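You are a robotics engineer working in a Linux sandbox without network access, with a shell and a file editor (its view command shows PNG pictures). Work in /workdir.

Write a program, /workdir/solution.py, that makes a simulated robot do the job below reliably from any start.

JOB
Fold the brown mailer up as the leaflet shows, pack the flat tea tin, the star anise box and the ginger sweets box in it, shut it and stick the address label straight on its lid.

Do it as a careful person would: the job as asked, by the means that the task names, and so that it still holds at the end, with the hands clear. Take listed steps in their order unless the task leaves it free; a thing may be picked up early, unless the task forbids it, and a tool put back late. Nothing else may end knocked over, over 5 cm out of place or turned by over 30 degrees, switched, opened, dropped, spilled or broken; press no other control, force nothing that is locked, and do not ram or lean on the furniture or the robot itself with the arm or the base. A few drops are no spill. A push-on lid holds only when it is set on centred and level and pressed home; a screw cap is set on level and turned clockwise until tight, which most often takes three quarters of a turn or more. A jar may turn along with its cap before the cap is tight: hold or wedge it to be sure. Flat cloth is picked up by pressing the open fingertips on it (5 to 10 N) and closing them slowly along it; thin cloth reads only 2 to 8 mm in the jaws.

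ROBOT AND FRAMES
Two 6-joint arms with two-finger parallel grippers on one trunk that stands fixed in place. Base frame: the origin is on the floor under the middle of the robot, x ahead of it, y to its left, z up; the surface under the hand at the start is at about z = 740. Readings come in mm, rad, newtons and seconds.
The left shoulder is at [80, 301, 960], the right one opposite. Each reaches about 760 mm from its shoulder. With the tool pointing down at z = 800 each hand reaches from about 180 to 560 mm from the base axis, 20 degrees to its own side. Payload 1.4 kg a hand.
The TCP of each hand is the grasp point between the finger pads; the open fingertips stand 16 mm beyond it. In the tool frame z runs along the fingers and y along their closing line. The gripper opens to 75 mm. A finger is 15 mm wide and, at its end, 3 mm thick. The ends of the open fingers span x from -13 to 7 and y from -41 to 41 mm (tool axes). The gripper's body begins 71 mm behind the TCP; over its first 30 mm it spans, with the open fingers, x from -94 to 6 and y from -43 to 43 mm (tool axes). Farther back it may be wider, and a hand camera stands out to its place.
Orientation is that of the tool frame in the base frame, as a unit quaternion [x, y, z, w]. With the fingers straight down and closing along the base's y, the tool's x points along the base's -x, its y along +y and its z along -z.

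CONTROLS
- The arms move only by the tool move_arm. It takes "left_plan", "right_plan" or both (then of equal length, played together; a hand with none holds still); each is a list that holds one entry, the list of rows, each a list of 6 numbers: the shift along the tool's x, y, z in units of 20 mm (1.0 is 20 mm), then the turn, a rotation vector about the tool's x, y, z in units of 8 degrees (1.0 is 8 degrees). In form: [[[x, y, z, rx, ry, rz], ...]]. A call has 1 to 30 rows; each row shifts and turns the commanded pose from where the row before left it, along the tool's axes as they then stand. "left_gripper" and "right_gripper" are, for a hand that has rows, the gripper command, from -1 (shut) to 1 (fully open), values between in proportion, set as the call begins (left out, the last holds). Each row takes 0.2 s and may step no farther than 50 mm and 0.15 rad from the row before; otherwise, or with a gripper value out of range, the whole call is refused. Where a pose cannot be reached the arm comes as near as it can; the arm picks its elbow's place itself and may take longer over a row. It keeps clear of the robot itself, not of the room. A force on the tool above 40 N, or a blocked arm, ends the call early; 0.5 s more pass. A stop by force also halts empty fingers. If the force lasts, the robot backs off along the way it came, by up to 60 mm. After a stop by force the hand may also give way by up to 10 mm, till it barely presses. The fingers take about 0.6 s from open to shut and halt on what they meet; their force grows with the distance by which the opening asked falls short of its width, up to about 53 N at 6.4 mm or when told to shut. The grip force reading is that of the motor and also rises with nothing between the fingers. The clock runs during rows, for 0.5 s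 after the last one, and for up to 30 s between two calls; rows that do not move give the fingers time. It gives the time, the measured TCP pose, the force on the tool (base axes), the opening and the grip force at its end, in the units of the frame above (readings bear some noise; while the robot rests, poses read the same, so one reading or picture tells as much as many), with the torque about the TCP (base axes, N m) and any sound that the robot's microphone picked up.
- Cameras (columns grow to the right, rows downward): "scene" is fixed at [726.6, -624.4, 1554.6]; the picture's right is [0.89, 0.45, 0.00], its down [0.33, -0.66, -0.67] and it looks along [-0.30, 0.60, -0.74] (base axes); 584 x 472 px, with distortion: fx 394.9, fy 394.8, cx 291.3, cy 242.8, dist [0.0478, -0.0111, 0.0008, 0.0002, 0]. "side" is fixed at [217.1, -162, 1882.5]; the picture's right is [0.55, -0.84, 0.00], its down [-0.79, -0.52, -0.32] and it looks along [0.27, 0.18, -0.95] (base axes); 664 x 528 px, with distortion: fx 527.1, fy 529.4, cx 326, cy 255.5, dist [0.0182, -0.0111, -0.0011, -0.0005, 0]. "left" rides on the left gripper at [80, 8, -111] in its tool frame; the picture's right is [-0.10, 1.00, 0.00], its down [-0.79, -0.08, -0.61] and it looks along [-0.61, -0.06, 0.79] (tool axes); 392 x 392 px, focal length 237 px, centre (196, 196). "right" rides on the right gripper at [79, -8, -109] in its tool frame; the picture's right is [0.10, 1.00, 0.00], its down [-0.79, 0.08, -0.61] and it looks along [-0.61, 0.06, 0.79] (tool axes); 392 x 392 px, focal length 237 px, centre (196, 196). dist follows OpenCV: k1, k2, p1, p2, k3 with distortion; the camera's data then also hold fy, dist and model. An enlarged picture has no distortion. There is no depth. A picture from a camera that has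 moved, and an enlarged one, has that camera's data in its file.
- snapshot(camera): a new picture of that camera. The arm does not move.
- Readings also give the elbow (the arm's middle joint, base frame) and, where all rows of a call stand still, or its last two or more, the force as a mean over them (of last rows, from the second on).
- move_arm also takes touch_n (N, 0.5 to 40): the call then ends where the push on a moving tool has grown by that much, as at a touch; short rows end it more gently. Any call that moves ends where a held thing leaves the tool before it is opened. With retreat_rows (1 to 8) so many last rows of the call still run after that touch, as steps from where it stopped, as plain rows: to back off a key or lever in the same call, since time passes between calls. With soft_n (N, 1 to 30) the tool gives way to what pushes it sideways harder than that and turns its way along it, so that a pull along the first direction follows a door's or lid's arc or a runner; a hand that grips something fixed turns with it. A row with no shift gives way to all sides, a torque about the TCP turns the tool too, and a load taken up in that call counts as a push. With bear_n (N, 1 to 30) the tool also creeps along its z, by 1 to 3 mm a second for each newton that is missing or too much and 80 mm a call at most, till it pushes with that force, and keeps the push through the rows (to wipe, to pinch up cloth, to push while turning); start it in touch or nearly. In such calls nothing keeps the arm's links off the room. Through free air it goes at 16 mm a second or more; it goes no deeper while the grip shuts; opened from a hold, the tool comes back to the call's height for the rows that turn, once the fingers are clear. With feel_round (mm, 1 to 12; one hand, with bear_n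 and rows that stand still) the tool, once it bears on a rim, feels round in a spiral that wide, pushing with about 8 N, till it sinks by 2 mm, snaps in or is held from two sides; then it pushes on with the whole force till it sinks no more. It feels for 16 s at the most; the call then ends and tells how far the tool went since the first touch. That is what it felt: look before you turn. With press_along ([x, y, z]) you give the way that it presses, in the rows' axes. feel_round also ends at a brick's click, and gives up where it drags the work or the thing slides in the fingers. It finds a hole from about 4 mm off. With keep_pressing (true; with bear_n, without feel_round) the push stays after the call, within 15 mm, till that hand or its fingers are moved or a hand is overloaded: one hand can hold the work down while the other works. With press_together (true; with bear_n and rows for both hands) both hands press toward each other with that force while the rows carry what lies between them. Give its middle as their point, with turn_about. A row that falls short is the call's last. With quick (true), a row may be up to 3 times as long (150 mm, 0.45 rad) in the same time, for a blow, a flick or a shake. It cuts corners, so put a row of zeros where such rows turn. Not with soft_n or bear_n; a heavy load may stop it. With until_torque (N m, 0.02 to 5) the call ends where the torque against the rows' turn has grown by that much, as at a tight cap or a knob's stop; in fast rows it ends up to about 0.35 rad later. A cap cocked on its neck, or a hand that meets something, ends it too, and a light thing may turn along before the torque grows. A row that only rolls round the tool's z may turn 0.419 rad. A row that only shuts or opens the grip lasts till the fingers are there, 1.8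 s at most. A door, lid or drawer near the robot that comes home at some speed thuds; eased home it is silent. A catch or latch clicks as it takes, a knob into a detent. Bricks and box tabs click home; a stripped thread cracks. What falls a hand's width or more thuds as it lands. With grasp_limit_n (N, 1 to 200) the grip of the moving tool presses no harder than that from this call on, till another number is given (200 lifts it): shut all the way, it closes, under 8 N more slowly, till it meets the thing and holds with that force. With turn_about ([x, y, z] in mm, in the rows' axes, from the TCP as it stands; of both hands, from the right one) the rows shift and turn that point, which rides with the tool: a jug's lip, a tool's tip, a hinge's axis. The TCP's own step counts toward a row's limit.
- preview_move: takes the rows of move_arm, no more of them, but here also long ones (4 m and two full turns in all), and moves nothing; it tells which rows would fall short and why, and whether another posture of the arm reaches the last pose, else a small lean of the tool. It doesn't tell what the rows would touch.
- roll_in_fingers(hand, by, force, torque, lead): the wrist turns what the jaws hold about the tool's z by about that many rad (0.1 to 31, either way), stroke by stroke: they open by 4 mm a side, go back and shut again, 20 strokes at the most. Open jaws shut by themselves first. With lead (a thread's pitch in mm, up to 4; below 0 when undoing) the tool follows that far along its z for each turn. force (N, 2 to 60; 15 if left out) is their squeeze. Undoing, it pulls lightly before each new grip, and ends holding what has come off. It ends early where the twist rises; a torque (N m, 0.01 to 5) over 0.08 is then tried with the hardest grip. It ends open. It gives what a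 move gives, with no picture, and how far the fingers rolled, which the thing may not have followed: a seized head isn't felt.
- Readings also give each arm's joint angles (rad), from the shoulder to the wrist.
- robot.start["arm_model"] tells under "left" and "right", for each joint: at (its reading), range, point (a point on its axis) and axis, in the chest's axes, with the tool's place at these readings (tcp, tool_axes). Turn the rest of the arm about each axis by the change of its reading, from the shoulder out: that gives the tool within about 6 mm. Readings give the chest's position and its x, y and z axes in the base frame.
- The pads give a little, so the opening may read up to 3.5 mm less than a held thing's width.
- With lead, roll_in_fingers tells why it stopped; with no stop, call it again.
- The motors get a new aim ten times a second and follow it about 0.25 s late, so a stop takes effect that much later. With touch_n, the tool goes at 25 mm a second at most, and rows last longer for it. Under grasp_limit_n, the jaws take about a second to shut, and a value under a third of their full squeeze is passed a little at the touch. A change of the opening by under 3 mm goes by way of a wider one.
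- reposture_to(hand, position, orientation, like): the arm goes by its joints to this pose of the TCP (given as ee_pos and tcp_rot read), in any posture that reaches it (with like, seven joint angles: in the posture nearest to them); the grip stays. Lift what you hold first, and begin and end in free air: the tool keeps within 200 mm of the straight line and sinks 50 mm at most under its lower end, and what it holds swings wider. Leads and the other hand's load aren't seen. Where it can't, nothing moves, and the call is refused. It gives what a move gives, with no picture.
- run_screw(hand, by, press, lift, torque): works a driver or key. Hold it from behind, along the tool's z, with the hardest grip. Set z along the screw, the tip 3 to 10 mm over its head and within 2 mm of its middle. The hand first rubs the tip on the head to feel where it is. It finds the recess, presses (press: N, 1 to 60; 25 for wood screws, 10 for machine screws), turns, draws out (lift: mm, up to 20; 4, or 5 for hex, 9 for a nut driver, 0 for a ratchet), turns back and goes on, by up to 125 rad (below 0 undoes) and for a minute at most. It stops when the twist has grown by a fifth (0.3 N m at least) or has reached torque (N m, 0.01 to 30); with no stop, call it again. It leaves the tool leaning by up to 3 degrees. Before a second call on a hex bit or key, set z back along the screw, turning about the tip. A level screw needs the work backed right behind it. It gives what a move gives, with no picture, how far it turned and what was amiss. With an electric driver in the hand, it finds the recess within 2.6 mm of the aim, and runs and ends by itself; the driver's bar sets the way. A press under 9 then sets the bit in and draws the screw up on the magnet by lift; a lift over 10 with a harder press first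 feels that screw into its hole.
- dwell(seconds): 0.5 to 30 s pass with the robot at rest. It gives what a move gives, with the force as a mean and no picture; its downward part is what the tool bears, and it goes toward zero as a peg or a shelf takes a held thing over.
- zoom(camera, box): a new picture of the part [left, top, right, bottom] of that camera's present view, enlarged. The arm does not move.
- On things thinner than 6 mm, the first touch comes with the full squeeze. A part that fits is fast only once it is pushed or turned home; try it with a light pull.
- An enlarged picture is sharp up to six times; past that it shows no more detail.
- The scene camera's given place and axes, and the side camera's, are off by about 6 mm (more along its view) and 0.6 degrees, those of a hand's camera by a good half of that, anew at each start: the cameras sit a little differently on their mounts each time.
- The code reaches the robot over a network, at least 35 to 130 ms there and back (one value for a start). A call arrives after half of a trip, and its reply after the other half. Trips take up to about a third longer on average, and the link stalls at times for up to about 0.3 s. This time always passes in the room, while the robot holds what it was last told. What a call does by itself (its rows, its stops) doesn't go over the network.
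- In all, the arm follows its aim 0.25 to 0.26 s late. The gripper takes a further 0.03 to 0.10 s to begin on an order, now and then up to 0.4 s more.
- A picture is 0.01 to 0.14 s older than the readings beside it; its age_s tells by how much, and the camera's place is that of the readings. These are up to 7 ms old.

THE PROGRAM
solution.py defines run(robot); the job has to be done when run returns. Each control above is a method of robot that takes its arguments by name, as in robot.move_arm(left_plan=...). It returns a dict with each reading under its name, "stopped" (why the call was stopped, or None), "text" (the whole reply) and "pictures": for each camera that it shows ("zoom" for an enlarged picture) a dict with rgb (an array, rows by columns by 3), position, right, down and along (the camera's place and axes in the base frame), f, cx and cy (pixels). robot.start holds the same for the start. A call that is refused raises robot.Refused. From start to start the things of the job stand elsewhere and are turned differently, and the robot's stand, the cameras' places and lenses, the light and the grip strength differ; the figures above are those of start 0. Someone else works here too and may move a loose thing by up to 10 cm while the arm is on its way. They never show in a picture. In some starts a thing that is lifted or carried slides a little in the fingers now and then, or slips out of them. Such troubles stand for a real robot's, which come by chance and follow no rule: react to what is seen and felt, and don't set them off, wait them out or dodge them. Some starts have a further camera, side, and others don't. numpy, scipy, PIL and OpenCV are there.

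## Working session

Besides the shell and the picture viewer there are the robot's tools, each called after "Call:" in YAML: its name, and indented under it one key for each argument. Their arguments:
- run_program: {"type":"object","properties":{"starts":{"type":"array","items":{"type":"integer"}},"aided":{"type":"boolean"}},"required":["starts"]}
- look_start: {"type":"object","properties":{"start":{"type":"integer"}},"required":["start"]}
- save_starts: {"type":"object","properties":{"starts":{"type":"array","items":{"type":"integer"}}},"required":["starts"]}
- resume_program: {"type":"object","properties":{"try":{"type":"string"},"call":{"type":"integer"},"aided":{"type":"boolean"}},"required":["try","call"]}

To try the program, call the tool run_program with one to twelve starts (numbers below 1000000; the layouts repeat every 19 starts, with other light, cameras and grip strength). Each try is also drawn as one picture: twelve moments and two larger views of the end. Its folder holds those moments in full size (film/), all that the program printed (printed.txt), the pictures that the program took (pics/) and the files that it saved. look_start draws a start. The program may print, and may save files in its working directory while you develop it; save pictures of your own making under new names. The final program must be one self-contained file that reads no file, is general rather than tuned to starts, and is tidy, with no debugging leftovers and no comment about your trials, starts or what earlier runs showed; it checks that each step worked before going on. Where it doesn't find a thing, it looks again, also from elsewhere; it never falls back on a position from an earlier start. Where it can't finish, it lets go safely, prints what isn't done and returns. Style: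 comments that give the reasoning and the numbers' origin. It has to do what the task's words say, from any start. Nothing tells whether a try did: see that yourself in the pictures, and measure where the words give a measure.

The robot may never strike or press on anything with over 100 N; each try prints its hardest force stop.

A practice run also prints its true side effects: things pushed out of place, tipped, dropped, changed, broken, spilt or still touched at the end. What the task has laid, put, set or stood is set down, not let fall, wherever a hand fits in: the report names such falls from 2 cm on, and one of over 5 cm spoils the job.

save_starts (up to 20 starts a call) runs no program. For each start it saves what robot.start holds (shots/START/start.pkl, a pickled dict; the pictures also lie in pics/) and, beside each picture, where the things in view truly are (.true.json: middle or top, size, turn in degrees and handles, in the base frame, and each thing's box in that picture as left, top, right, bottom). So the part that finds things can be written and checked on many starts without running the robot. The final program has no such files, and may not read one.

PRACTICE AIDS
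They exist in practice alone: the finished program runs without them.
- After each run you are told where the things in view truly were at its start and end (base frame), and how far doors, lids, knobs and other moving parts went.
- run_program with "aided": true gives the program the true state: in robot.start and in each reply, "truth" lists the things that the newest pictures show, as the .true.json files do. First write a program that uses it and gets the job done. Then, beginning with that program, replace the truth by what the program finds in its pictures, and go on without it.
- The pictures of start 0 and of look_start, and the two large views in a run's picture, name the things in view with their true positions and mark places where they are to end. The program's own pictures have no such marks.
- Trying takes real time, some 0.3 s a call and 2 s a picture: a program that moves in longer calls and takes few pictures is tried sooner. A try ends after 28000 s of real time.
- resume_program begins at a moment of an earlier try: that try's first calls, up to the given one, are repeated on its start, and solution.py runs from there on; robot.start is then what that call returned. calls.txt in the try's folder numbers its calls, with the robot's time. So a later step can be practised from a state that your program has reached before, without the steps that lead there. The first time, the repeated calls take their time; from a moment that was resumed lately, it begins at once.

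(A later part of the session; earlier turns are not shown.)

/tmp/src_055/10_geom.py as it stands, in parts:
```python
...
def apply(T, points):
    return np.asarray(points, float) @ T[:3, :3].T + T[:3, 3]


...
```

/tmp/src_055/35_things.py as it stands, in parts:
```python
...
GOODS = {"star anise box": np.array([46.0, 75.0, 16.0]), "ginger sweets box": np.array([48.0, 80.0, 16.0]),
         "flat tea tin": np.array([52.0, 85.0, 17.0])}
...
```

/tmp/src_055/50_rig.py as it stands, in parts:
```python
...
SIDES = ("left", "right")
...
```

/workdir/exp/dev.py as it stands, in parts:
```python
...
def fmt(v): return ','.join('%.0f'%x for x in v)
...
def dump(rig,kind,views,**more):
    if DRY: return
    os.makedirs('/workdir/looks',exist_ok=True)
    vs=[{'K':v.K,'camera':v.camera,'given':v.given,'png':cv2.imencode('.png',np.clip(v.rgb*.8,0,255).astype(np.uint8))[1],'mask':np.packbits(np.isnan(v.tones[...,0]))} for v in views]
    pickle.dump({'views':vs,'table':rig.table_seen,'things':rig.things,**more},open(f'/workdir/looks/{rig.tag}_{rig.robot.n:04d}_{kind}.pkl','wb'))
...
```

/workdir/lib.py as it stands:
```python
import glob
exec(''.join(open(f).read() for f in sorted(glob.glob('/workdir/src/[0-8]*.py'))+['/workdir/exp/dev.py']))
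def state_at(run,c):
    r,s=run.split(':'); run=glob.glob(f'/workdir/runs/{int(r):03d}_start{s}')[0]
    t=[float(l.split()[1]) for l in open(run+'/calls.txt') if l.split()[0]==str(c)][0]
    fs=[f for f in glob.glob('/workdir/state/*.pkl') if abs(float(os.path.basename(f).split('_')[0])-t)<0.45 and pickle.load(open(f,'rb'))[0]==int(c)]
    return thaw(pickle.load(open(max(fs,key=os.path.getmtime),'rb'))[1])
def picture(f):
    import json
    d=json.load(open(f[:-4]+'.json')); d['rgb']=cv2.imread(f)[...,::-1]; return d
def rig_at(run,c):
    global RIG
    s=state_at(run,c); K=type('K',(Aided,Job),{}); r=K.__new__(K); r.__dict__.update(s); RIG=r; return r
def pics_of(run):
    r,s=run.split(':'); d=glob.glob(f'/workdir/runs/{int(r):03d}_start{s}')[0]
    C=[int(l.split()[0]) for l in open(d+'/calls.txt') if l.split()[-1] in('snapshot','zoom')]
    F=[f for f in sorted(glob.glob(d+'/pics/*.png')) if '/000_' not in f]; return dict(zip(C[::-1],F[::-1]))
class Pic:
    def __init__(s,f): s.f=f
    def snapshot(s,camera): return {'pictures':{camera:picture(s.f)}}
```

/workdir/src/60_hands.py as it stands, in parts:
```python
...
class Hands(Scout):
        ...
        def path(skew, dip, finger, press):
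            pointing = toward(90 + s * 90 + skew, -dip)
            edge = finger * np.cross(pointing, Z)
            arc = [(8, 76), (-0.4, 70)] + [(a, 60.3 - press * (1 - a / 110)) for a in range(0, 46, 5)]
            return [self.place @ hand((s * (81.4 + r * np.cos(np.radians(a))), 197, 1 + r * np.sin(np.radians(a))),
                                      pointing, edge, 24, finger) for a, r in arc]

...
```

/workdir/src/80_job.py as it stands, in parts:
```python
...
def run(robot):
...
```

```bash
cd /workdir; cat src/65_goods.py src/35_things.py src/75_lid.py
```

```text
# ---------------------------------------------------------------- the goods

# The fingers' taper keeps them from the side walls, so two goods lie side by side and the third goes on top of them.
PACKED = {"flat tea tin": (29, 0, CARD), "star anise box": (-32, 0, CARD), "ginger sweets box": (-3, 0, CARD + 17)}


def good_grasp(tilt, cant):
    """Across the width, leaning by tilt toward the camera's side, the lowest fingertip corner 2.5 mm over the base."""
    height = 2.5 + 5 * abs(np.sin(np.radians(tilt))) + 33 * abs(np.sin(np.radians(cant)))
    return pose(height * Z) @ turn(Y, cant) @ hand((0, 0, 0), toward(90, tilt - 90), -Y)


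GRASPS, GRASP_COSTS = map(np.array, zip(*[(turn(Z, end) @ good_grasp(tilt, cant), abs(cant) / 3)
                                          for tilt in (-30, -15, 0, 15, 27, 33, 45) for cant in (0, -5, 5) for end in (0, 180)]))


def lengthwise(spot):
    """A good's pose at this spot with its length toward the left arm, which is the easiest to grasp."""
    return level_pose(*spot, heading(spot - ARM_BASE["left"]) + 90)


class Packer(Hands):
    """The goods lie on the left, so the left hand deals with them."""

    def grasp_costs(self, name, T, slack):
        obstacles = self.obstacles("left")
        obstacles.pop(name, None)
        arm = self.arms["left"]
        out_of_reach = arm.joints(pose(50 * Z) @ T @ GRASPS)[1] < 2
        return strain(arm, T @ GRASPS, GOODS[name][0] + slack, obstacles, ["table", "floor"]) + 99 * out_of_reach

    def spot_good(self, name, near, reach):
        """Look for a good with the left hand's camera from where that is. Tells whether it is there."""
        view = self.hand_view("left")
        for wall in ("front", "left wall", "right wall", "back") if self.locked else ():
            frame = self.place @ folded(self.angles)[wall]
            # A wall that shows its outer face hides part of the box, and its rim would pass for the good's edge.
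            if apply(inverse(frame), view.camera[:3, 3])[2] < 0 and self.in_box(near):
                view.hide_behind(apply(frame, [(*corner, CARD) for corner in PANELS[wall][3]]))
        T, shares = LOOKS[name].seek([view], near[:2, 3] - reach, near[:2, 3] + reach, z=near[2, 3])
        note("found", name, T, shares)
        found = shares[0] > (0.2 if self.in_box(T) else 0.35)
        if found:
            self.things[name] = T @ turn(Z, 180 * (gap(T, near)[1] > 90))
        return found

    def draw_near(self, name):
        """Slide a good within reach under the fingertips. Pressed at its near end, it trails lengthwise."""
        side, T, base = "left", self.things[name], ARM_BASE["left"] + TABLE_Z * Z
        obstacles = [o for other, o in self.obstacles(side).items() if other not in (name, "table")]
        shifts = np.array([d * toward(a) for d in range(40, 241, 40) for a in range(0, 360, 12)])
        track = T[:3, 3] + np.linspace(0.2, 1, 9)[:, None, None] * shifts
        crowded = np.maximum(58 - np.min([o.distance(track) for o in obstacles], 0), 0)
        costs = ((np.linalg.norm(track[-1] - base, axis=1) - 450) / 60) ** 2 + np.linalg.norm(shifts, axis=1) / 200
        costs += np.mean(crowded ** 2, 0) / 20 + 9 * ~self.on_table(track[-1])
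        shift = shifts[min(np.argsort(costs)[:25], key=lambda i: costs[i] + self.grasp_costs(name, lengthwise(track[-1, i]), 18).min())]
        inset = GOODS[name] / 2 - 9
        tip = apply(T, (*np.clip(T[:3, :3].T @ shift, -inset, inset)[:2], GOODS[name][2]))
        # Only the pads' ends grip well enough, and they touch only where the fingers dip by over 45 degrees.
        steep = STANCES[STANCES[:, 2, 2] < -0.75]
        steep = np.r_[steep, [hand(tip, toward(a, -49), edge)[:3, :3] for a in range(-40, 41, 10) for edge in (Y, -Y)]]
        ways = np.stack([pose(tip + v - steep @ TIP, steep) for v in (25 * Z, 0 * Z, shift, shift + 25 * Z)], 1)
        way = self.best(side, ways, 0, "reach the " + name, [name, "table"], 2 * steep[:, 2] @ unit((0.36, 0, 1)))
        self.travel(side, way[0], opening=0)
        self.go(side, way[1], pressing(side, way[1], -9 * Z), step=6)
        self.go(side, *(pressing(side, T, 5 * unit(shift) - 10 * Z) for T in way[1:3]), way[2], way[3], step=10, swing=3)
        self.things[name] = pose(shift) @ T
        self.aim_camera(side, self.things[name][:3, 3])
        self.spot_good(name, pose(shift / 2) @ T, 160)

    def take(self, name, goals):
        """Grasp a good such that it can be set down at one of these poses. Returns that pose and the grasp."""
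        side, width = "left", GOODS[name][0]
        goals = np.array([goal @ turn(Z, end) for goal in goals for end in (0, 180)])
        at_goals = np.array([self.grasp_costs(name, goal, 6) for goal in goals]) + GRASP_COSTS
        self.checked(side, [at_goals.min()], f"set the {name} down")
        for _ in range(7):
            T = self.things[name]
            costs = at_goals + self.grasp_costs(name, T, 18)
            if costs.min() > at_goals.min() + 5 and not self.in_box(T):
                self.draw_near(name)
                continue
            i, j = np.unravel_index(costs.argmin(), costs.shape)
            self.travel(side, pose(50 * Z) @ T @ GRASPS[j], opening=75)
            if not self.spot_good(name, T, 110):
                self.survey(side, [name])
            elif within(T, self.things[name], 8, 8):
                grasp = self.things[name] @ GRASPS[j]
                self.go(side, pose(25 * Z) @ grasp, grasp, opening=width + 18, step=10)
                self.set_opening(side, 0, grasp_limit_n=30)
                self.go(side, pose(25 * Z) @ grasp, step=10)
                note("gripped", side)
                if self.holds(name):
                    return goals[i], GRASPS[j]
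                self.go(side, pose(50 * Z) @ grasp, opening=75, grasp_limit_n=200)
        raise Trouble(f"the {name} could not be picked up")

    def holds(self, name):
        return -5 < self.arms["left"].opening - GOODS[name][0] < 3

    def in_box(self, T):
        return bool(self.locked) and all(abs(spot_of(inverse(self.place) @ T)[:2]) < (80, 50))

    def transfer(self, name, goals, rise):
        """Take a good to whichever of these poses suits the arm best, coming down on it from rise mm above."""
        side = "left"
        for _ in range(6):
            goal, grasp = self.take(name, goals)
            del self.things[name]
            self.carrying = side
            self.go(side, pose(20 * Z) @ self.arms[side].goal)
            while self.holds(name):
                self.travel(side, pose(rise * Z) @ goal @ grasp, margin=30)
                before = self.place
                if self.in_box(goal):
                    self.look(busy=side)
                goal, *goals = self.place @ inverse(before) @ np.array([goal, *goals])
                if within(before, self.place, 6, 3):
                    break
            if self.holds(name):
                self.go(side, *(pose(z * Z) @ goal @ grasp for z in (rise, 10, 4, -1)), step=14)
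                self.set_opening(side, GOODS[name][0] + 7, grasp_limit_n=200)
                note("set", side)
                self.go(side, pose(rise * Z) @ goal @ grasp)
            self.carrying = None
            if not self.spot_good(name, goal, 54):
                self.find_again(name)
            T = self.things[name]
            # A good that lies askew in the box is left there if the fingers have no room round it.
            if within(T, goal, 11, 14) or self.in_box(T) and self.grasp_costs(name, T, 18).min() > 5:
                return
        raise Trouble(f"the {name} did not get to its place")

    def find_again(self, name):
        """Look for a lost good in the box, from straight above, and then all over the table."""
        if self.locked:
            self.aim_camera("left", self.place[:3, 3], apply(self.place, (-30, -80, 290)))
            if any(self.spot_good(name, self.place @ pose(z * Z), 70) for z in (CARD + 17, CARD)):
                return
        self.survey("left", [name])

    def crowding(self, points):
        """By how many mm the feeder and the leaflet come too near to these points."""
        return sum(max(22 - obstacle(name, T).distance(points).min(), 0) for name, T in self.things.items() if name not in GOODS)

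    def slide_plan(self, goal):
        """The places through which the flat blank is slid to a goal, and the points that its edge passes."""
        middle = pose(65 * Y)
        start, end = self.place @ middle, goal @ middle
        fewest = 1 + int(max(np.divide(gap(start, end), (130, 40))))
        plans = []
        for n, x, y, delay in itertools.product(range(fewest, fewest + 3), (-30, 0, 30), (-40, 0, 40, 80), (1, 0.7, 1.4)):
            stops = [pose(blend(start, end, t)[:3, 3] + np.array([x, y, 0]) * (0 < t < 1), blend(start, end, t ** delay)[:3, :3])
                     @ inverse(middle) for t in np.linspace(0, 1, n + 1)]
            legs = list(zip(stops, stops[1:]))
            swept = np.concatenate([apply(blend(*leg, u), BLANK_EDGE[0][::5]) for leg in legs for u in (0.25, 0.5, 0.75, 1)])
            cost = n + np.hypot(x, y) / 100 + sum(max(*np.divide(gap(*leg), (150, 42)), 1) - 1 for leg in legs) * 8
            plans.append((cost + self.crowding(swept) / 4, stops[1:], swept))
        return min(plans, key=lambda plan: plan[0])[1:]

    def clear_table(self, swept, goal):
        """Set aside the goods that the blank would run into, or that would hinder the hand at the work place."""
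        passing, lying = cKDTree(swept), cKDTree(apply(goal, BLANK_EDGE[0]))
        base = ARM_BASE["left"] + TABLE_Z * Z

        def leeway(spots):
            return np.minimum(passing.query(spots)[0] - 62, lying.query(spots)[0] - 100)

        grid = np.array([(x, y, TABLE_Z) for x in range(280, 620, 20) for y in range(380, 700, 20)])
        free = (abs(np.linalg.norm(grid - base, axis=1) - 435) < 125) & (leeway(grid) > 8)
        grid = grid[free & np.all([self.on_table(grid + 45 * toward(a)) for a in range(0, 360, 45)], 0)]
        for name in sorted(GOODS, key=lambda name: np.linalg.norm(self.things[name][:3, 3] - base)):
            if leeway(self.things[name][:3, 3]) < 0 or self.grasp_costs(name, self.things[name], 18).min() > 3:
                apart = cKDTree([self.things[other][:3, 3] for other in GOODS if other != name]).query(grid)[0]
                spots = grid[np.argsort(grid[:, 1] + 0.3 * grid[:, 0] + 20 * np.maximum(108 - apart, 0))[:4]]
                self.transfer(name, [lengthwise(spot) for spot in spots], 50)

    def lay_out(self):
        """Bring the blank to the work place, far enough out for a hand to get between the slab and its front edge."""
        goal = min((pose((14, y, 0)) @ WORK_PLACE for y in range(-15, 50, 8)), key=lambda T: self.crowding(apply(T, BLANK_EDGE[0])))
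        for _ in range(8):
            stops, swept = self.slide_plan(goal)
            self.clear_table(swept, goal)
            if within(self.place, goal, 9, 4):
                return
            for stop in stops:
                self.drag(stop)
                if not within(self.place, stop, 30, 12):
                    break
        raise Trouble("the blank did not slide to the work place")


# ---------------------------------------------------------------- finding things by their outlines

class Look:
    """How a thing shows: points on its upper rim, their outward normals, how deep its sides go, and a test of
    the tones just inside and just outside the rim. The thing's frame lies on the table."""

    def __init__(self, points, normals, depth, test, size, period=360):
        self.points, self.normals, self.depth, self.test = points, normals, depth, test
        self.size, self.period = size, period
        self.per_mm = np.degrees(1 / np.linalg.norm(points[:, :2], axis=1).mean())

    def rim(self, view):
        return self.points, self.normals

    def match(self, view, spots, yaw, z, width, shares, most):
        """For each spot, how much of the rim passes the test when sampled at these shares of a width to either side."""
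        points, normals = self.rim(view)
        R, stride = spin(2, np.radians(yaw)), 1 + len(points) // most
        rim, normals = points[::stride] @ R.T + np.c_[spots, np.full(len(spots), z)][:, None], normals[::stride] @ R.T
        # A side that faces the camera is part of the thing's outline down to its foot.
        rim[..., 2] -= self.depth * (np.einsum("ijk,jk->ij", view.camera[:3, 3] - rim, normals) > 0)
        pixels = view.project(rim)
        across = view.project(rim + width * normals) - pixels
        # Colours bleed over some three pixels.
        across *= np.maximum(1, 3 / (np.hypot(across[..., :1], across[..., 1:]) + 1e-9))
        return np.mean([np.nan_to_num(self.test(view.tones_at(pixels - s * across), view.tones_at(pixels + s * across))).mean(1)
                        for s in shares], 0)

    def refine(self, views, x, y, yaw, z=TABLE_Z):
        """Climb to the best match. Returns its pose, and the share of the rim that each view shows there."""
        around = np.array([(i, j) for i in range(-2, 3) for j in range(-2, 3)])
        for step in np.geomspace(self.size / 3, 0.3, 7):
            spots, yaws = (x, y) + step * around, yaw + step * self.per_mm * np.arange(-2, 3)
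            shares = np.array([[self.match(view, spots, a, z, 2.5 * step, (0.3, 0.65, 1), 120) for a in yaws] for view in views])
            i, j = np.unravel_index(shares.sum(0).argmax(), shares.shape[1:])
            (x, y), yaw = spots[j], yaws[i]
        return level_pose(x, y, z, yaw), shares[:, i, j]

    def seek(self, views, low, high, yaws=None, z=TABLE_Z):
        """Search a stretch of the table, and refine the three likeliest places."""
        spots = np.stack(np.meshgrid(*(np.arange(a, b + 1, self.size) for a, b in zip(low, high))), -1).reshape(-1, 2)
        yaws = np.arange(*(yaws or (0, self.period)), self.size * self.per_mm)
        # A first pass at three turns thins the spots out.
        for tried, keep in ((yaws[len(yaws) // 6::len(yaws) // 3], 500), (yaws, None)):
            shares = np.array([sum(self.match(view, spots, a, z, self.size, [0.7], 40) for view in views) for a in tried])
            order = np.argsort(-shares.max(0))[:keep]
            spots, shares = spots[order], shares[:, order]
        found = []
        for _ in range(3):
            i, j = np.unravel_index(shares.argmax(), shares.shape)
            found.append(self.refine(views, *spots[j], yaws[i], z))
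            shares[np.ix_(abs(wrap(yaws - yaws[i], self.period)) < 40, np.linalg.norm(spots - spots[j], axis=1) < 3 * self.size)] = 0
        return max(found, key=lambda f: f[1].sum())


def rectangle(width, length, T, spacing=6.0):
    """Points along a rectangle that lies round the origin of T, and their outward normals."""
    sides = [(s * a / 2 * n + t * b * np.cross(Z, n), s * n) for n, a, b in ((X, width, length), (Y, length, width))
             for s in (1, -1) for t in np.linspace(-0.42, 0.42, int(b / spacing))]
    points, normals = map(np.array, zip(*sides))
    return apply(T, points), normals @ T[:3, :3].T


def card_edge(inner, outer):
    return ramp(inner[1] - outer[1], 0.3, 0.65) * ramp(abs(inner[2] - 0.06), 0.2, 0.12)


def feeder_edge(inner, outer):
    return ramp(inner[0] - outer[0], 0.1, 0.7) * ramp(abs(inner[1] - 0.13), 0.3, 0.2) * ramp(np.hypot(outer[1], 2 * outer[2]), 0.5, 0.35)


def paper_edge(inner, outer):
    return ramp(inner[0] - outer[0], 0.05, 0.25) * ramp(abs(inner[1] - 0.15), 0.27, 0.17) * ramp(abs(outer[1] - inner[1]), 0.06, 0.16)


def leaflet_edge(inner, outer):
    return ramp(inner[1] - outer[1], 0.08, 0.22) * ramp(inner[1], 0.42, 0.32) * ramp(inner[0] - outer[0], -0.1, 0.25)


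def colour_edge(hue, vivid):
    """A test for the rim of a thing of this hue (degrees from warm toward green) that lies at least this far from grey.

    Sheen and overexposure bleach a top and turn its hue by up to 17 degrees.
    """
    def strength(tone):
        u, v = tone[1] - 0.13, 2.5 * tone[2]
        return ramp(np.hypot(u, v), 0.45 * vivid, vivid) * ramp(abs(np.degrees(np.arctan2(v, u)) - hue), 27, 17)

    return lambda inner, outer: np.maximum(strength(inner) - strength(outer), 0)


# Width, length and height. A good's frame lies under the middle of its base, with y along its length.
GOODS = {"star anise box": np.array([46.0, 75.0, 16.0]), "ginger sweets box": np.array([48.0, 80.0, 16.0]),
         "flat tea tin": np.array([52.0, 85.0, 17.0])}
GOOD_COLOURS = {"star anise box": (-45, 0.85), "ginger sweets box": (48, 0.9), "flat tea tin": (98, 0.5)}
# The label's frame lies at its middle, with y toward the end that still sticks to the feeder.
LABEL_SIZE, LABEL_ON_FEEDER = (60.0, 90.0), pose(75 * Z)
# The leaflet's frame lies at the middle of its lower edge, with y toward its back.
LEAFLET_SHEET = turn(X, 61) @ pose(151 * Y)

LOOKS = {"blank": Look(*BLANK_EDGE, 0, card_edge, 22),
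         "feeder": Look(*rectangle(*LABEL_SIZE, LABEL_ON_FEEDER), 0, feeder_edge, 10),
         "label": Look(*rectangle(*LABEL_SIZE, np.eye(4)), 0, paper_edge, 8),
         "leaflet": Look(*rectangle(420, 302, LEAFLET_SHEET, 15), 0, leaflet_edge, 20),
         **{name: Look(*rectangle(w, n, pose(h * Z)), h, colour_edge(*GOOD_COLOURS[name]), 9, 180) for name, (w, n, h) in GOODS.items()}}


# ---------------------------------------------------------------- shutting the lid

class Closer(Folder):
    def push_wing(self, side, end):
        wing = side + " wing"
        states = [self.bent()] + [self.bent(**{wing: a, "lid": self.angles["lid"] + 7 * np.cos(np.radians(a))})
                                  for a in np.linspace(self.angles.get(wing, 0) + 10, end, 11)]
        self.crease(side, wing, [(SIGN[side] * 132, 188)], states, (3.5, 4.5))

    def bend_flap(self, side):
        """Pinch the flap and turn it forward. The wrist doesn't go far enough for that, so the lid is leant back too."""
        s = SIGN[side]
        grips = [hand((s * x, 282, CARD / 2), toward(-90 - s * lean), flip * X) for x in (35, 50) for lean in range(25, 62, 6) for flip in (1, -1)]
        self.bend_pinched(side, "flap", grips, {"lid": -27, "flap": 101}, {"lid": -5, "flap": 58}, 4)

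    def tuck(self, side):
        """Catch the flap and the lid as a wedge between the fingertips, lower it into the box and press the lid shut."""
        s, lid, rest = SIGN[side], self.angles["lid"], self.angles["flap"]

        def on_flap(a):
            return np.array([0, 242.8, CARD / 2]) + spin(0, np.radians(a)) @ (0, np.interp(a, (90, 126), (51, 47)), -CARD / 2)

        # Each stage: the angles of lid and flap, the opening, the hand's tilt off the lid and its outer fingertip.
        catch = [(lid, max(a, rest), 62, 0, on_flap(a) - 62 * Z) for a in (rest - 14, 60, 85, 107, 124)]
        catch += [(max(lid, tilt / 2), 126, opening, tilt, on_flap(126) - spin(0, np.radians(-tilt)) @ Z * opening) for opening, tilt in ((50, 10), (42, 20))]
        lower = [(a, *catch[-1][1:]) for a in (20, 36, 52, 68) if a > lid]
        on_lid = catch[-1][4] * (1, 1, 0)
        release = [(a, 110, opening, dip + a - 90, on_lid) for a, opening, dip in ((70, 45, 58), (72, 51, 68), (74, 58, 76), (77, 68, 80))]
        stages = catch + lower + release + [(a, 180 - a, 68, a - 10, on_lid) for a in (84, 90)]
        # Pulled by the lid, the back comes upright. By then the other hand is out of the way.
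        backs = np.interp([stage[0] for stage in stages], (10, 20), (self.angles["back"], 90))
        states = [(*self.bent(lid=a, flap=b, back=backs[k]), k >= len(catch)) for k, (a, b, *_) in enumerate(stages)]
        choices = [(lean, flip) for lean in (20, 30, 40, 47) for flip in (1, -1)]
        ways = [[self.place @ folded(angles)["lid"] @ pose(tip) @ turn(X, -tilt) @ hand((0, 0, opening / 2), toward(-90 - s * lean), flip * X)
                 for (_, angles, _), (_, _, opening, tilt, tip) in zip(states, stages)] for lean, flip in choices]
        way = self.best(side, ways, [stage[2] for stage in stages], "tuck the flap in", ("flap", "lid"), [c[0] / 40 for c in choices], states)
        self.travel(side, way[0], opening=62)
        planned_at = self.place
        for k, (T, stage, (_, angles, _)) in list(enumerate(zip(way, stages, states)))[1:]:
            if k == len(catch) and not self.wedged(side, catch[-1][0]):
                return
            T, frame = self.place @ inverse(planned_at) @ T, self.place @ folded(angles)["lid"]
            push = -4 * Z if k < len(catch) else 4 * frame[:3, 2] - np.interp(stage[0], (20, 60), (5, 0)) * frame[:3, 1]
            aim = pressing(side, T, push)
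            # The call ends early where the flap slips off the finger, as it is meant to.
            if not self.go(side, aim, opening=stage[2], step=8, swing=5):
                self.go(side, aim, opening=stage[2])
            note("swept" if k in (2, 4, 6, 8, 10, 12, 14) else "lid", side)
        self.go(side, *(pressing(side, T, -force * Z) for force in (8, 14)), step=4)
        self.call("dwell", seconds=CREEP)
        self.go(side, T, pose(70 * Z) @ T)
        self.angles["back"] = 90.0
        self.look({"lid": 90, "flap": 90})

    def wedged(self, side, lid):
        """Take the other hand out of the lid's way, and tell by its camera whether this one has caught the flap."""
        self.holding[side] = 75, [-50 * self.arms[side].pose[:3, 2]]
        self.let_go(OTHER[side])
        self.look({"lid": lid, "flap": 125})
        if self.angles["flap"] > 100:
            return self.holding.pop(side)
        self.let_go(side)
        self.look({"lid": lid, "flap": 60})

    def press_lid(self, side):
        states = [self.bent(lid=a, flap=180 - a) for a in np.linspace(self.angles["lid"], 92, 4)]
        self.sweep(side, [(0, 215)], states, (8, 20))
        self.look({"lid": 90, "flap": 90})
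```

```bash
cd /workdir; cat > hist.py <<'EOF'
"""hist.py RUN:START name [first last]: true place of a thing whenever it changes"""
import sys; exec(open('lib.py').read())
def states_of(run):
    r,s=run.split(':'); d=glob.glob(f'/workdir/runs/{int(r):03d}_start{s}')[0]; t1=os.path.getmtime(d+'/calls.txt'); tag=open(d+'/log.txt').readline().split()[-1]
    idx={}
    for f in glob.glob('state/*.pkl'):
        if t1-6000<os.path.getmtime(f)<t1+5: idx.setdefault(round(float(os.path.basename(f).split('_')[0])),[]).append(f)
    for l in open(d+'/calls.txt'):
        w=l.split()
        if w[-1] not in('move_arm','dwell'): continue
        t=float(w[1]); fs=[f for k in(-1,0,1) for f in idx.get(round(t)+k,[]) if abs(float(os.path.basename(f).split('_')[0])-t)<.45]
        S=[s for n,s in (pickle.load(open(f,'rb')) for f in fs) if n==int(w[0]) and s['tag']==tag]
        if S: yield int(w[0]),S[0]
if __name__=='__main__':
    last=None; a,b=map(int,sys.argv[3:5]) if len(sys.argv)>3 else (0,9999)
    for n,S in states_of(sys.argv[1]):
        r=S['last_reply']
        for th in r.get('truth',[]):
            if th['name'].endswith(sys.argv[2]) and a<=n<=b:
                c=np.r_[th.get('centre',[0,0,0]),th.get('yaw',0),th.get('tilt',0),th.get('now',0)]
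                if last is None or abs(c-last).max()>1.5: print(f'#{n}',fmt(c),'L',fmt(r['left_ee_pos']),'R',fmt(r['right_ee_pos']),'' if last is None else f'(prev seen #{seen})'); last=c
                seen=n
EOF
for s in 67 68 74; do echo == $s; python3 hist.py 58:$s label | head -8; grep '==' runs/058_start$s/log.txt | cut -c1-30 | tr '\n' ' '; done
```

```text
== 67
#86 == get_bearings t=196: box #128 == lay_out t=278: box 420 #200 == raise_walls t=529: box #271 == turn_ears_in t=746: bo #317 == fold_left t=857: box 4 #375 == fold_right t=956: box  #412 == end t=1021: box 394,10 == 68
#90 == get_bearings t=192: box #152 == lay_out t=315: box 428 #224 == raise_walls t=566: box #303 == turn_ears_in t=825: bo #352 == fold_left t=935: Lline #411 == fold_right t=1038: box #459 == pack_goods t=1123: #537 == shut t=1314: flap=88 #569 == end t=1363: box 390,10 == 74
#86 == get_bearings t=193: box #150 == lay_out t=301: box 423 #223 == raise_walls t=559: box #303 == turn_ears_in t=814: bo #352 == fold_left t=928: Lline #412 == fold_right t=1033: box #465 == pack_goods t=1127: #543 == shut t=1320: box 397,9 #560 == end t=1344: box 397,99 
```

```bash
cd /workdir; python3 - <<'EOF'
exec(open('lib.py').read())
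S=state_at('58:68',411)
print(S['tag'], [t['name'] for t in S['last_reply']['truth']])
print(open('runs/058_start68/log.txt').readline())
EOF
sed -i "s/th\['name'\].endswith(sys.argv\[2\])/sys.argv[2] in th['name']+'\$'/" hist.py;  for s in 67 68 74; do echo == $s; python3 hist.py 58:$s 'address label' | head -8; done
```

```text
232210-1121 ['brown mailer', 'flat tea tin', 'brown mailer inside', 'star anise box', 'ginger sweets box', 'address label', 'brown mailer left lid wing', 'brown mailer left wall top', 'brown mailer tuck flap', 'brown mailer left front ear', 'brown mailer left outer wall', 'brown mailer right wall top', 'brown mailer left inner wall', 'brown mailer left back ear', 'brown mailer right lid wing', 'brown mailer lid']
tag 232210-1121

== 67
== 68
== 74
```

```bash
cd /workdir; python3 - <<'EOF'
import sys; sys.argv=['x']
exec(open('hist.py').read().split("if __name__")[0])
g=states_of('58:68'); n,S=next(g); print(n,[ (t['name'],t.keys()) for t in S['last_reply']['truth'] if 'label' in t['name']])
EOF
head -3 runs/058_start68/calls.txt; ls -l runs/058_start68/calls.txt; ls state | wc -l; df -h /workdir | tail -1
```

```text
1 2.8 s move_arm
2 3.5 s reposture_to
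3 6.7 s move_arm
-rw-r--r-- 1 agent agent 11602 Jan  1  1970 runs/058_start68/calls.txt
16458
/dev/vda        252G  7.7G   74G  10% /Traceback (most recent call last):
  File "<stdin>", line 3, in <module>
StopIteration
```

```bash
cd /workdir; ls -l --time-style=full-iso state | awk '{print $6, substr($7,1,2)}' | sort | uniq -c | tail -5; python3 - <<'EOF'
import glob,pickle,os,collections
c=collections.Counter(); n=0
for f in glob.glob('state/*.pkl'):
    try: t=pickle.load(open(f,'rb'))[1].get('tag','none')
    except Exception as e: t='bad'
    c[t[:6]]+=1
print(sorted(c.items()))
EOF
for r in 055 056 057 058; do head -qn1 runs/${r}_*/log.txt | cut -c5-10 | sort | uniq -c; done
```

```text
    715 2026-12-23 18
   1738 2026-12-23 19
   1855 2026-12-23 20
   3592 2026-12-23 21
   4700 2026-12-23 22
[('231605', 640), ('231606', 314), ('231650', 1145), ('231651', 583), ('231728', 25), ('231737', 1273), ('231738', 593), ('231926', 595), ('231948', 1116), ('231949', 1722), ('232058', 1276), ('232059', 2476), ('232209', 3167), ('232210', 1533)]
      4 232058
      8 232059
      1 80 0 1
      1 42 180
      8 232209
      4 232210
```

```bash
cd /workdir; cat >> lib.py <<'EOF'
def states_of(run):
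    r,s=run.split(':'); d=glob.glob(f'/workdir/runs/{int(r):03d}_start{s}')[0]; tag=next(l for l in open(d+'/log.txt') if l.startswith('tag')).split()[-1]
    try: idx=pickle.load(open('/workdir/state.idx','rb'))
    except Exception: idx={}
    new=[f for f in glob.glob('/workdir/state/*.pkl') if f not in idx]
    for f in new: n,S=pickle.load(open(f,'rb')); idx[f]=(S.get('tag'),n)
    if new: pickle.dump(idx,open('/workdir/state.idx','wb'))
    for n,f in sorted((n,f) for f,(t,n) in idx.items() if t==tag and os.path.exists(f)): yield n,pickle.load(open(f,'rb'))[1]
EOF
python3 - <<'EOF'
s=open('hist.py').read()
a=s.index('def states_of'); b=s.index("if __name__")
open('hist.py','w').write(s[:a]+s[b:])
EOF
cat > jumps.py <<'EOF'
"""jumps.py RUN : things that moved while no hand was near; slides in the fingers"""
import sys; exec(open('lib.py').read())
for d in sorted(glob.glob('runs/%03d_start*'%int(sys.argv[1]))):
    last={}; out=[]; rel={}
    for k,S in states_of(sys.argv[1]+':'+d.split('start')[1]):
        r=S['last_reply']
        for th in r.get('truth',[]):
            n=th['name']
            if n.startswith('brown mailer '): continue
            c=np.array(th['centre'],float); near=min(np.linalg.norm(c-r[h+'_ee_pos']) for h in SIDES)<(230 if 'brown' in n else 60)
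            if n in last and np.linalg.norm(c-last[n][0])>8 and not near and not last[n][1]: out.append(f'#{last[n][2]}-{k} {n[:9]} {fmt(c-last[n][0])}')
            last[n]=c,near,k
            if n in GOODS and near and abs(r['left_opening']-GOODS[n][0]+1)<3:
                p=Rotation.from_quat(r['left_tcp_rot']).inv().apply(c-r['left_ee_pos'])
                if n in rel and np.linalg.norm(p-rel[n])>7: out.append(f'#{k} slide {n[:4]} {fmt(p-rel[n])}')
                rel[n]=p
            else: rel.pop(n,None)
    print(d[5:],'; '.join(out)[:400])
EOF
for s in 67 68 74; do echo == $s; python3 hist.py 58:$s 'address label' | head -8; done; python3 jumps.py 58
```

```text
== 67
#1 501,-246,815,-93,0,0 L 239,600,956 R 294,-64,999 
#326 467,-244,820,-101,98,0 L 396,197,770 R 395,-151,767 (prev seen #322)
#327 476,-254,785,-93,84,0 L 396,197,770 R 393,-126,758 (prev seen #326)
== 68
#1 452,-264,815,-110,0,0 L 200,521,994 R 292,-64,998 
#362 423,-258,793,-122,81,0 L 416,196,774 R 369,-145,778 (prev seen #358)
#363 429,-246,784,-110,78,0 L 416,196,774 R 370,-125,763 (prev seen #362)
== 74
#1 456,-252,815,-115,0,0 L 331,217,956 R 294,-63,999 
#363 432,-239,813,-103,96,0 L 417,196,775 R 364,-148,779 (prev seen #362)
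#364 432,-248,785,-117,87,0 L 417,196,775 R 366,-127,764 (prev seen #363)
058_start43 #498-502 star anis -8,-2,0
058_start47 #458 slide ging -6,5,1
058_start57 #106 slide ging -1,-0,-8; #496 slide flat -2,-11,-0; #510 slide star 9,-8,-2; #524 slide ging 6,-10,-2
058_start58 #98 slide flat 9,7,-3; #420 slide flat -5,12,2; #434 slide star -4,16,3; #448 slide ging -4,14,2
058_start61 #92 slide flat 9,-9,0; #103 slide ging -2,-10,2; #397 slide flat -13,16,2; #411 slide star -18,4,6; #425 slide ging -12,13,0
058_start64 #93 slide flat -6,-6,-4; #395 slide flat -4,17,3; #410 slide star -3,11,3; #427 slide ging -6,7,4
058_start67 #322-326 address l -34,2,5; #326-327 address l 9,-10,-35; #382 slide flat 8,-10,-2; #396 slide star 4,-6,-4
058_start68 #358-362 address l -29,6,-22; #362-363 address l 6,12,-9
058_start70 #83-84 ginger sw 60,17,0; #84-86 ginger sw 31,8,0; #387 slide flat -3,7,1; #401 slide star -3,8,1
058_start72 #120 slide ging 1,-12,6; #455 slide flat -9,11,1; #470 slide star -8,7,-0; #484 slide ging -8,9,0
058_start73 
058_start74 #362-363 address l -24,13,-1; #363-364 address l 0,-9,-28; #433-434 flat tea  -1,-11,0; #452 slide ging -4,6,1
```

```bash
cd /workdir; cat src/70_fold.py; awk '/== fold_left/{f=1} /== fold_right/{f=0} f' runs/058_start68/log.txt | cut -c1-200 | head -20
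```

```text
# ---------------------------------------------------------------- folding the tray

LOCKED_SIDE = {"front ear": 90.0, "back ear": 90.0, "wall": 90.0, "rim": 83.0, "liner": 97.0}


class Folder(Packer):
    def ensure(self, name, least, step, *arguments):
        """Repeat a step till this crease is seen to stand at the least angle that will do."""
        for _ in range(4):
            if self.angles[name] < least:
                step(*arguments)
        if self.angles[name] < least:
            raise Trouble(f"the {name} would not stay folded")

    def tipped(self, panel, angles):
        """The state in which a panel next to the floor stays flat on the table and all the rest rises."""
        angles = {**self.angles, **angles}
        return self.place @ inverse(folded(angles)[panel]), angles

    def lift_wing(self, side):
        s, wing = SIGN[side], side + " wing"
        for overtravel in (10, 12, 8, 14, 10, 12):
            self.hold(OTHER[side], "lid", [(-s * x, 195) for x in (0, 25, 50)], force=16)
            self.pry_wing(side, s, overtravel)
            self.look({wing: 12})
            if self.angles[wing] > 7.5:
                choices = [(skew, dip, flip) for skew in range(-36, 37, 6) for dip in (31, 35, 39) for flip in (1, -1)]
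                ways = [[self.place @ hand((s * x, 197, z), toward(90 + s * 90 + skew, -dip), flip * toward(skew + 90))
                         for x, z in ((160, 15), (152, 2.2), (132, 2.2))] for skew, dip, flip in choices]
                way = self.best(side, ways, 0, "get under the wing", [wing, "table"], [(c[0] / 30) ** 2 + c[1] / 5 for c in choices])
                self.travel(side, way[0], opening=0)
                self.go(side, *way[1:], step=7)
                return
        raise Trouble("no edge of the blank came off the table")

    def start_front(self, side):
        s, wing = SIGN[side], side + " wing"
        self.lift_wing(side)
        sag = {wing: self.angles[wing] + 5, "lid": 3, "back": 6}
        states = [self.bent()] + [self.tipped("front", {**sag, "front": a}) for a in range(0, 56, 5)]
        states[1:1] = [self.bent(**{name: (a + self.angles.get(name, 0)) / 2 for name, a in sag.items()})]
        self.hold(OTHER[side], "front", [(s * 30, -80)], states)
        self.sweep(side, [(s * x, 197) for x in (134, 128, 122, 116)], states, (1.5, 1.8), back_to=4, start=self.arms[side].goal)
        self.look({"front": 15}, lying="front")

    def start_back(self, side):
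        """Held down by its bent front, the blank stands up like a seesaw, and a finger gets under its far end."""
        s = SIGN[side]
        if self.angles["front"] >= 10:
            self.place, self.angles = self.tipped("front", {})
            self.hold(OTHER[side], "front", [(s * 30, -80)])
            self.look({"front": 15}, lying="front")
        self.ensure("front", 10, self.start_front, side)
        flat = self.place @ folded(self.angles)["front"]
        self.approach(side, self.stroke(side, 3 * [(s * 62, 256)], [(flat, {**self.angles, "back": a}) for a in (12, 20, 30)])[0])
        self.let_go(OTHER[side])
        self.place = flat
        self.angles.update(front=self.angles["front"] + 6, back=0.0, lid=0.0)
        self.push_back(side, 105, start=self.arms[side].goal)

    def push_back(self, side, end, start=None):
        s, rest = SIGN[side], self.angles["back"]
        states = [self.bent(back=max(rest, 12))] + [self.bent(back=a, lid=8) for a in np.linspace(rest + 12, end, 10)]
        panel, spot = ("floor", (-s * 40, -10)) if end < 120 else (OTHER[side] + " wall", (-s * 135, -25))
        if end > 100:
            self.hold(OTHER[side], panel, [spot], states, force=18, lean=45)
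        spots = [(s * 62, np.interp(angles["back"], (106, 135), (256, 116))) for _, angles in states]
        self.crease(side, "back", spots, states, (1.5, 2.4 if end < 120 else 11), start=start)

    def push_front(self, side, end):
        s = SIGN[side]
        states = [self.bent(front=a) for a in np.linspace(self.angles["front"], end, 8)]
        if end < 120:
            self.hold(OTHER[side], "floor", [(-s * 25, -10)], states, force=20, lean=45)
            self.crease(side, "front", [(s * 68, y) for y in (-123, -120, -118)], states, (6, 8))
        else:
            self.hold(OTHER[side], OTHER[side] + " wall", [(-s * 102, 25)], states, force=20, lean=45)
            self.crease(side, "front", [(-s * 5, -112)], states, (2, 12))

    def crease(self, side, name, spots, states, push, start=None):
        end = states[-1][1][name]
        self.farthest[name] = max(self.farthest.get(name, 0), end if end > 120 else end - 14)
        rest = min(springs_back_to(self.farthest[name]), end)
        back_to = sum(angles[name] < rest - 6 for _, angles in states[1:])
        self.sweep(side, spots, states, push, back_to, wait=CREEP * (end > 120), start=start)
        self.look({name: rest})

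    def push_ear(self, side, wall, end):
        s, t, ear = SIGN[side], 1 if wall == "back" else -1, f"{side} {wall} ear"
        # The path rises as if the wall leant outward: an ear that is pressed down jams on the floor.
        leans = self.angles[wall], min(self.angles[wall], 71 if wall == "back" else 85)
        # An ear that a hand has brushed may stand farther out than is seen.
        first = self.angles[ear] - 8
        states = [self.bent(**{ear: a, wall: np.interp(a, (0, 35), leans)}) for a in (first, *np.linspace(first + 12, end, 11))]
        self.crease(side, ear, [(s * 134, t * 83)], states, (2.5, 3.3))

    def grip_front(self, side, later=()):
        """Pinch the front wall upright, with room for the mailer's later states too."""
        choices = [(x, a, s) for x in (30, 45) for a in range(-40, 56, 5) for s in (1, -1)]
        # In the packed box the fingertips stay above the goods.
        height = 44 if self.locked else 36
        grasps = [pose((SIGN[side] * x, -59.1, height)) @ turn(Y, SIGN[side] * a) @ hand((0, 0, 0), -Z, s * X) for x, a, s in choices]
        self.park(OTHER[side])
        for _ in range(3):
            self.let_go(side)
            states = [(place, {**angles, "front": 90}) for place, angles in (self.bent(), *later)]
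            T = self.best(side, [[place @ G for place, _ in states] for G in grasps], 4, "hold the front wall", ["front"],
                          [((a - 45) / 14) ** 2 for _, a, _ in choices], states)[0]
            outward = pose(-35 * np.cos(np.radians(self.angles["front"])) * self.place[:3, 1])
            self.travel(side, pose(55 * Z) @ outward @ T, opening=44)
            self.holding[side] = 22, [50 * Z - 20 * T[:3, 2]]
            if self.go(side, outward @ T, T, step=12) and self.pinch(side):
                return self.look({"front": 90})
            self.let_go(side)
            self.look({"front": 85})
        raise Trouble("the front wall could not be pinched")

    def pinch(self, side):
        """Shut the fingers, and tell whether one thickness of card is between them; it reads about 2 mm."""
        self.set_opening(side, 0, grasp_limit_n=200)
        note("pinch", side)
        return 0.8 < self.arms[side].opening < 6

    def bend_pinched(self, side, panel, grips, far, rest, push):
        """Pinch a panel in the best of these grips, take the creases to the angles far, and ease them back to where they rest."""
        def between(a, b, n):
            return [self.bent(**{name: a[name] + t * (b[name] - a[name]) for name in far}) for t in np.linspace(0, 1, n)]

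        states = [self.bent(), *between(self.angles, far, 8), *between(far, rest, 3), self.bent(**rest)]
        frames = [place @ folded(angles)[panel] for place, angles in states]
        ways = [[F @ grip @ pose(-42 * Z * (k in (0, len(frames) - 1))) for k, F in enumerate(frames)] for grip in grips]
        way = self.best(side, ways, 10, "bend the " + panel, [panel], states=states)
        self.travel(side, way[0], opening=40)
        if self.go(side, way[1], step=12) and self.pinch(side):
            self.go(side, *(pressing(side, T, push * self.place[:3, 1]) for T in way[2:9]), step=8, swing=5)
            note("swept", side)
            self.call("dwell", seconds=CREEP)
            self.go(side, *way[10:12], step=10)
        self.set_opening(side, 30)
        self.go(side, self.arms[side].goal @ pose(-42 * Z))
        self.look(rest)

    def square_back(self, side):
        """Stand the back upright by one wing of its lid, and take the bend out of that wing."""
        s, wing = SIGN[side], side + " wing"
        grips = [hand((s * 108, 190, CARD / 2), toward(-90 - s * lean), flip * X) for lean in range(15, 66, 10) for flip in (1, -1)]
        self.bend_pinched(side, wing, grips, {"back": 92, "lid": -2, wing: -22}, {"back": 87, "lid": 1, wing: -2}, -1)

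    def fold_ears(self, side):
        """Turn one side's ears in. Then tilt the box onto that side, which bends its wall up off the table."""
        s = SIGN[side]
        tilts = [WORK_PLACE @ pose(-1.2 * s * a * X) @ turn(Y, s * a, (s * 93.3, 0, 0)) for a in (0, 20, 40, 20, 0)]
        self.grip_front(OTHER[side], [(place, self.angles) for place in tilts])
        if self.angles[OTHER[side] + " back ear"] < 45:
            # While no ear props the back wall, a fresh crease pushes it over; a short stroke loosens the crease.
            self.ensure(side + " back ear", 5, self.push_ear, side, "back", 58)
        for wall in ("back", "front"):
            self.ensure(f"{side} {wall} ear", 68, self.push_ear, side, wall, 138)
        self.ensure(side + " wall", 8, self.carry, OTHER[side], tilts, {side + " wall": 13})

    def raise_side(self, side):
        s, wall, rim, liner = SIGN[side], side + " wall", side + " rim", side + " liner"
        states = [self.bent(**{wall: a}) for a in np.linspace(self.angles[wall], 92, 7)]
        self.crease(side, wall, [(s * 222, -10)], states, (1.5, 2.2))

    def roll(self, side, opening, leans):
        """Stand a side wall up and turn its liner inward with one of the open fingers. Returns the poses of the stages.

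        leans gives, for each turn of the liner against the wall, how far the hand leans outward.
        """
        s, wall, rim, liner = SIGN[side], side + " wall", side + " rim", side + " liner"
        rest, curl = self.angles[wall], self.angles.get(rim, 0) + self.angles.get(liner, 0)
        lean = np.interp(curl, list(leans), list(leans.values()))
        stages = [(w, curl, max(lean + (90 - w) / 4, 90 - w - curl)) for w in (rest - 5, (rest + 90) / 2, 90)]
        stages += [(90, a, out) for a, out in leans.items() if a > curl + 5]
        states = [self.bent(**{wall: w, rim: 0.6 * a, liner: 0.4 * a}) for w, a, _ in stages]
        frames = [folded(angles)[liner] for _, angles in states]
        # While the wall is low, the liner's edge rests on the finger's tapering back and the tip stands off.
        tips = [pose(apply(F, (s * 211, 0.3 * (90 - w), -0.45 * max(105 - w - a - out, 0)))) @ turn(Y, s * out)
                for F, (w, a, out) in zip(frames, stages)]
        choices = [(y, lean, flip) for y in (-16, -6, 4) for lean in (18, 25, 32, 39) for flip in (1, -1)]
        ways = [[self.place @ T @ pose((s * opening / 2, y, 0)) @ turn(X, lean) @ hand((0, 0, 0), -Z, flip * Y) for T in tips]
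                for y, lean, flip in choices]
        way = self.best(side, ways, opening, "roll the liner over", (wall, rim, liner), [abs(c[0]) / 30 for c in choices], states)
        self.travel(side, way[0] @ pose(-20 * Z), opening=opening)
        self.go(side, *way[:3], step=8, swing=4)
        for T, F in zip(way[3:], frames[3:]):
            self.go(side, pressing(side, T, 6 * (self.place @ F)[:3, 2]), step=8, swing=4)
            note("roll", side)
        return way

    def roll_liner(self, side):
        s = SIGN[side]
        upright = self.roll(side, 60, {20: 42, 50: 33, 70: 28, 90: 22, 108: 12, 122: 0})[-1][:3, :3]

        def astride(opening, z):
            return pose(apply(self.place, (s * (95 - opening / 2), -6, z)) - upright @ TIP, upright)

        self.heard = ""
        for opening, z in ((43, 50), (34, 42), (25, 34), (19, 27), (14, 21), (0, 16)):
            self.go(side, pressing(side, astride(max(opening, 9), z), -5 * Z), opening=opening, step=4, grasp_limit_n=15)
            note("roll", side)
        # The liner's edge now stands on the floor. Each squeeze lifts it and brings it nearer, till a wipe sets the tabs in.
        for squeeze in (12, 17, 21, 25, 28, 30):
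            if self.heard.count("click") < 2:
                self.go(side, astride(16, 18), opening=16)
                self.go(side, astride(12, 30))
                self.go(side, astride(9, 30), opening=0, grasp_limit_n=squeeze)
                note("squeezed", side)
                self.go(side, pressing(side, astride(9, 20), -min(squeeze, 22) * Z), step=3)
                note("wiped", side)
        locked = self.heard.count("click") >= 2
        self.go(side, astride(9, 20), opening=24 if locked else 60, grasp_limit_n=200)
        self.holding[side] = 22 * locked, [65 * Z]
        if locked:
            self.locked.update({f"{side} {name}": a for name, a in LOCKED_SIDE.items()})
            self.angles.update(self.locked)
        else:
            self.let_go(side)
            self.look({side + " wall": 70, side + " rim": 65, side + " liner": 45})

    def carry(self, side, places, expected={}):
        """Lift the box by the wall that this hand pinches, and take it through these places."""
        way = [pose(6 * Z) @ self.place, pose(6 * Z) @ places[0], *places]
        self.go(side, *(way @ inverse(self.place) @ self.arms[side].goal), step=12, swing=5)
        self.place = places[-1]
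        self.look(expected)
#352 == fold_left t=935: Lliner=97
#356 resync: box 408,106,742 y-80 Lrim=83 |r tip 142,-133,240 err -2,5,-2 F -1,2,-2
#361 look carry: 410,108,-97 sh 73 Rwall=11
#364 swept: box 411,106,742 y-97 Rliner=6 Rrim=7 Rwall=87 |r tip 90,-11,131 err 2,-0,-1 F 3,-2,0
#369 look crease: 410,106,-97 sh 68 Rwall=40
#372 roll: box 411,107,742 y-97 RFear=90 Rliner=10 Rrim=12 Rwall=90 |r tip 99,-8,99 err 5,2,-2 F 5,-3,1 op 59.9
#373 roll: box 411,109,742 y-97 RBear=90 Rliner=14 Rrim=34 |r tip 82,-8,89 err -0,4,5 F 4,-1,2 op 60.2
#374 roll: Rrim=53 |r tip 74,-8,78 err -7,6,9 F 4,-3,3 op 60.2
#375 roll: RBear=89 Rliner=12 Rrim=85 Rwall=85 |r tip 77,-8,62 err -7,6,7 F 3,0,3 op 60.2
#376 roll: Rliner=33 Rrim=83 |r tip 82,-8,53 err -8,6,7 F 3,-1,5 op 60.2
#377 roll: box 411,108,742 y-97 Rliner=54 Rrim=76 |r tip 85,-6,50 err -11,7,6 F 4,-2,3 op 60.2
#378 roll: box 411,107,742 y-97 Rliner=50 Rrim=82 Rwall=87 |r tip 75,-8,48 err -2,3,3 F 4,-2,1 op 43.1
#379 roll: Rrim=97 Rwall=89 |r tip 79,-7,39 err -2,4,2 F -5,3,1 op 31.9
#380 roll: box 412,108,742 y-97 RBear=90 Rliner=62 |r tip 83,-6,33 err -4,5,4 F -3,2,2 op 23.5
#381 roll: Rliner=67 Rrim=96 |r tip 83,-7,30 err -6,4,8 F -1,-1,11 op 22.1
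#382 roll: box 411,108,742 y-97 |r tip 84,-6,28 err -8,5,12 F -0,-5,19 op 22.1
#383 roll: |r tip 85,-5,26 err -10,6,14 F -0,-7,23 op 22.4
#386 squeezed: box 412,107,742 y-96 Rliner=74 Rrim=90 |r tip 85,-4,30 err -6,2,0 F -4,2,-1 op 20.7
#387 wiped: Rliner=76 Rrim=89 |r tip 86,-5,24 err -14,14,16 F 2,-4,22 op 20.7
#390 squeezed: box 412,106,743 y-96 tilt1 Rliner=92 Rrim=78 |r tip 87,-4,31 err -4,2,1 F 4,-4,0 op 16.5
```

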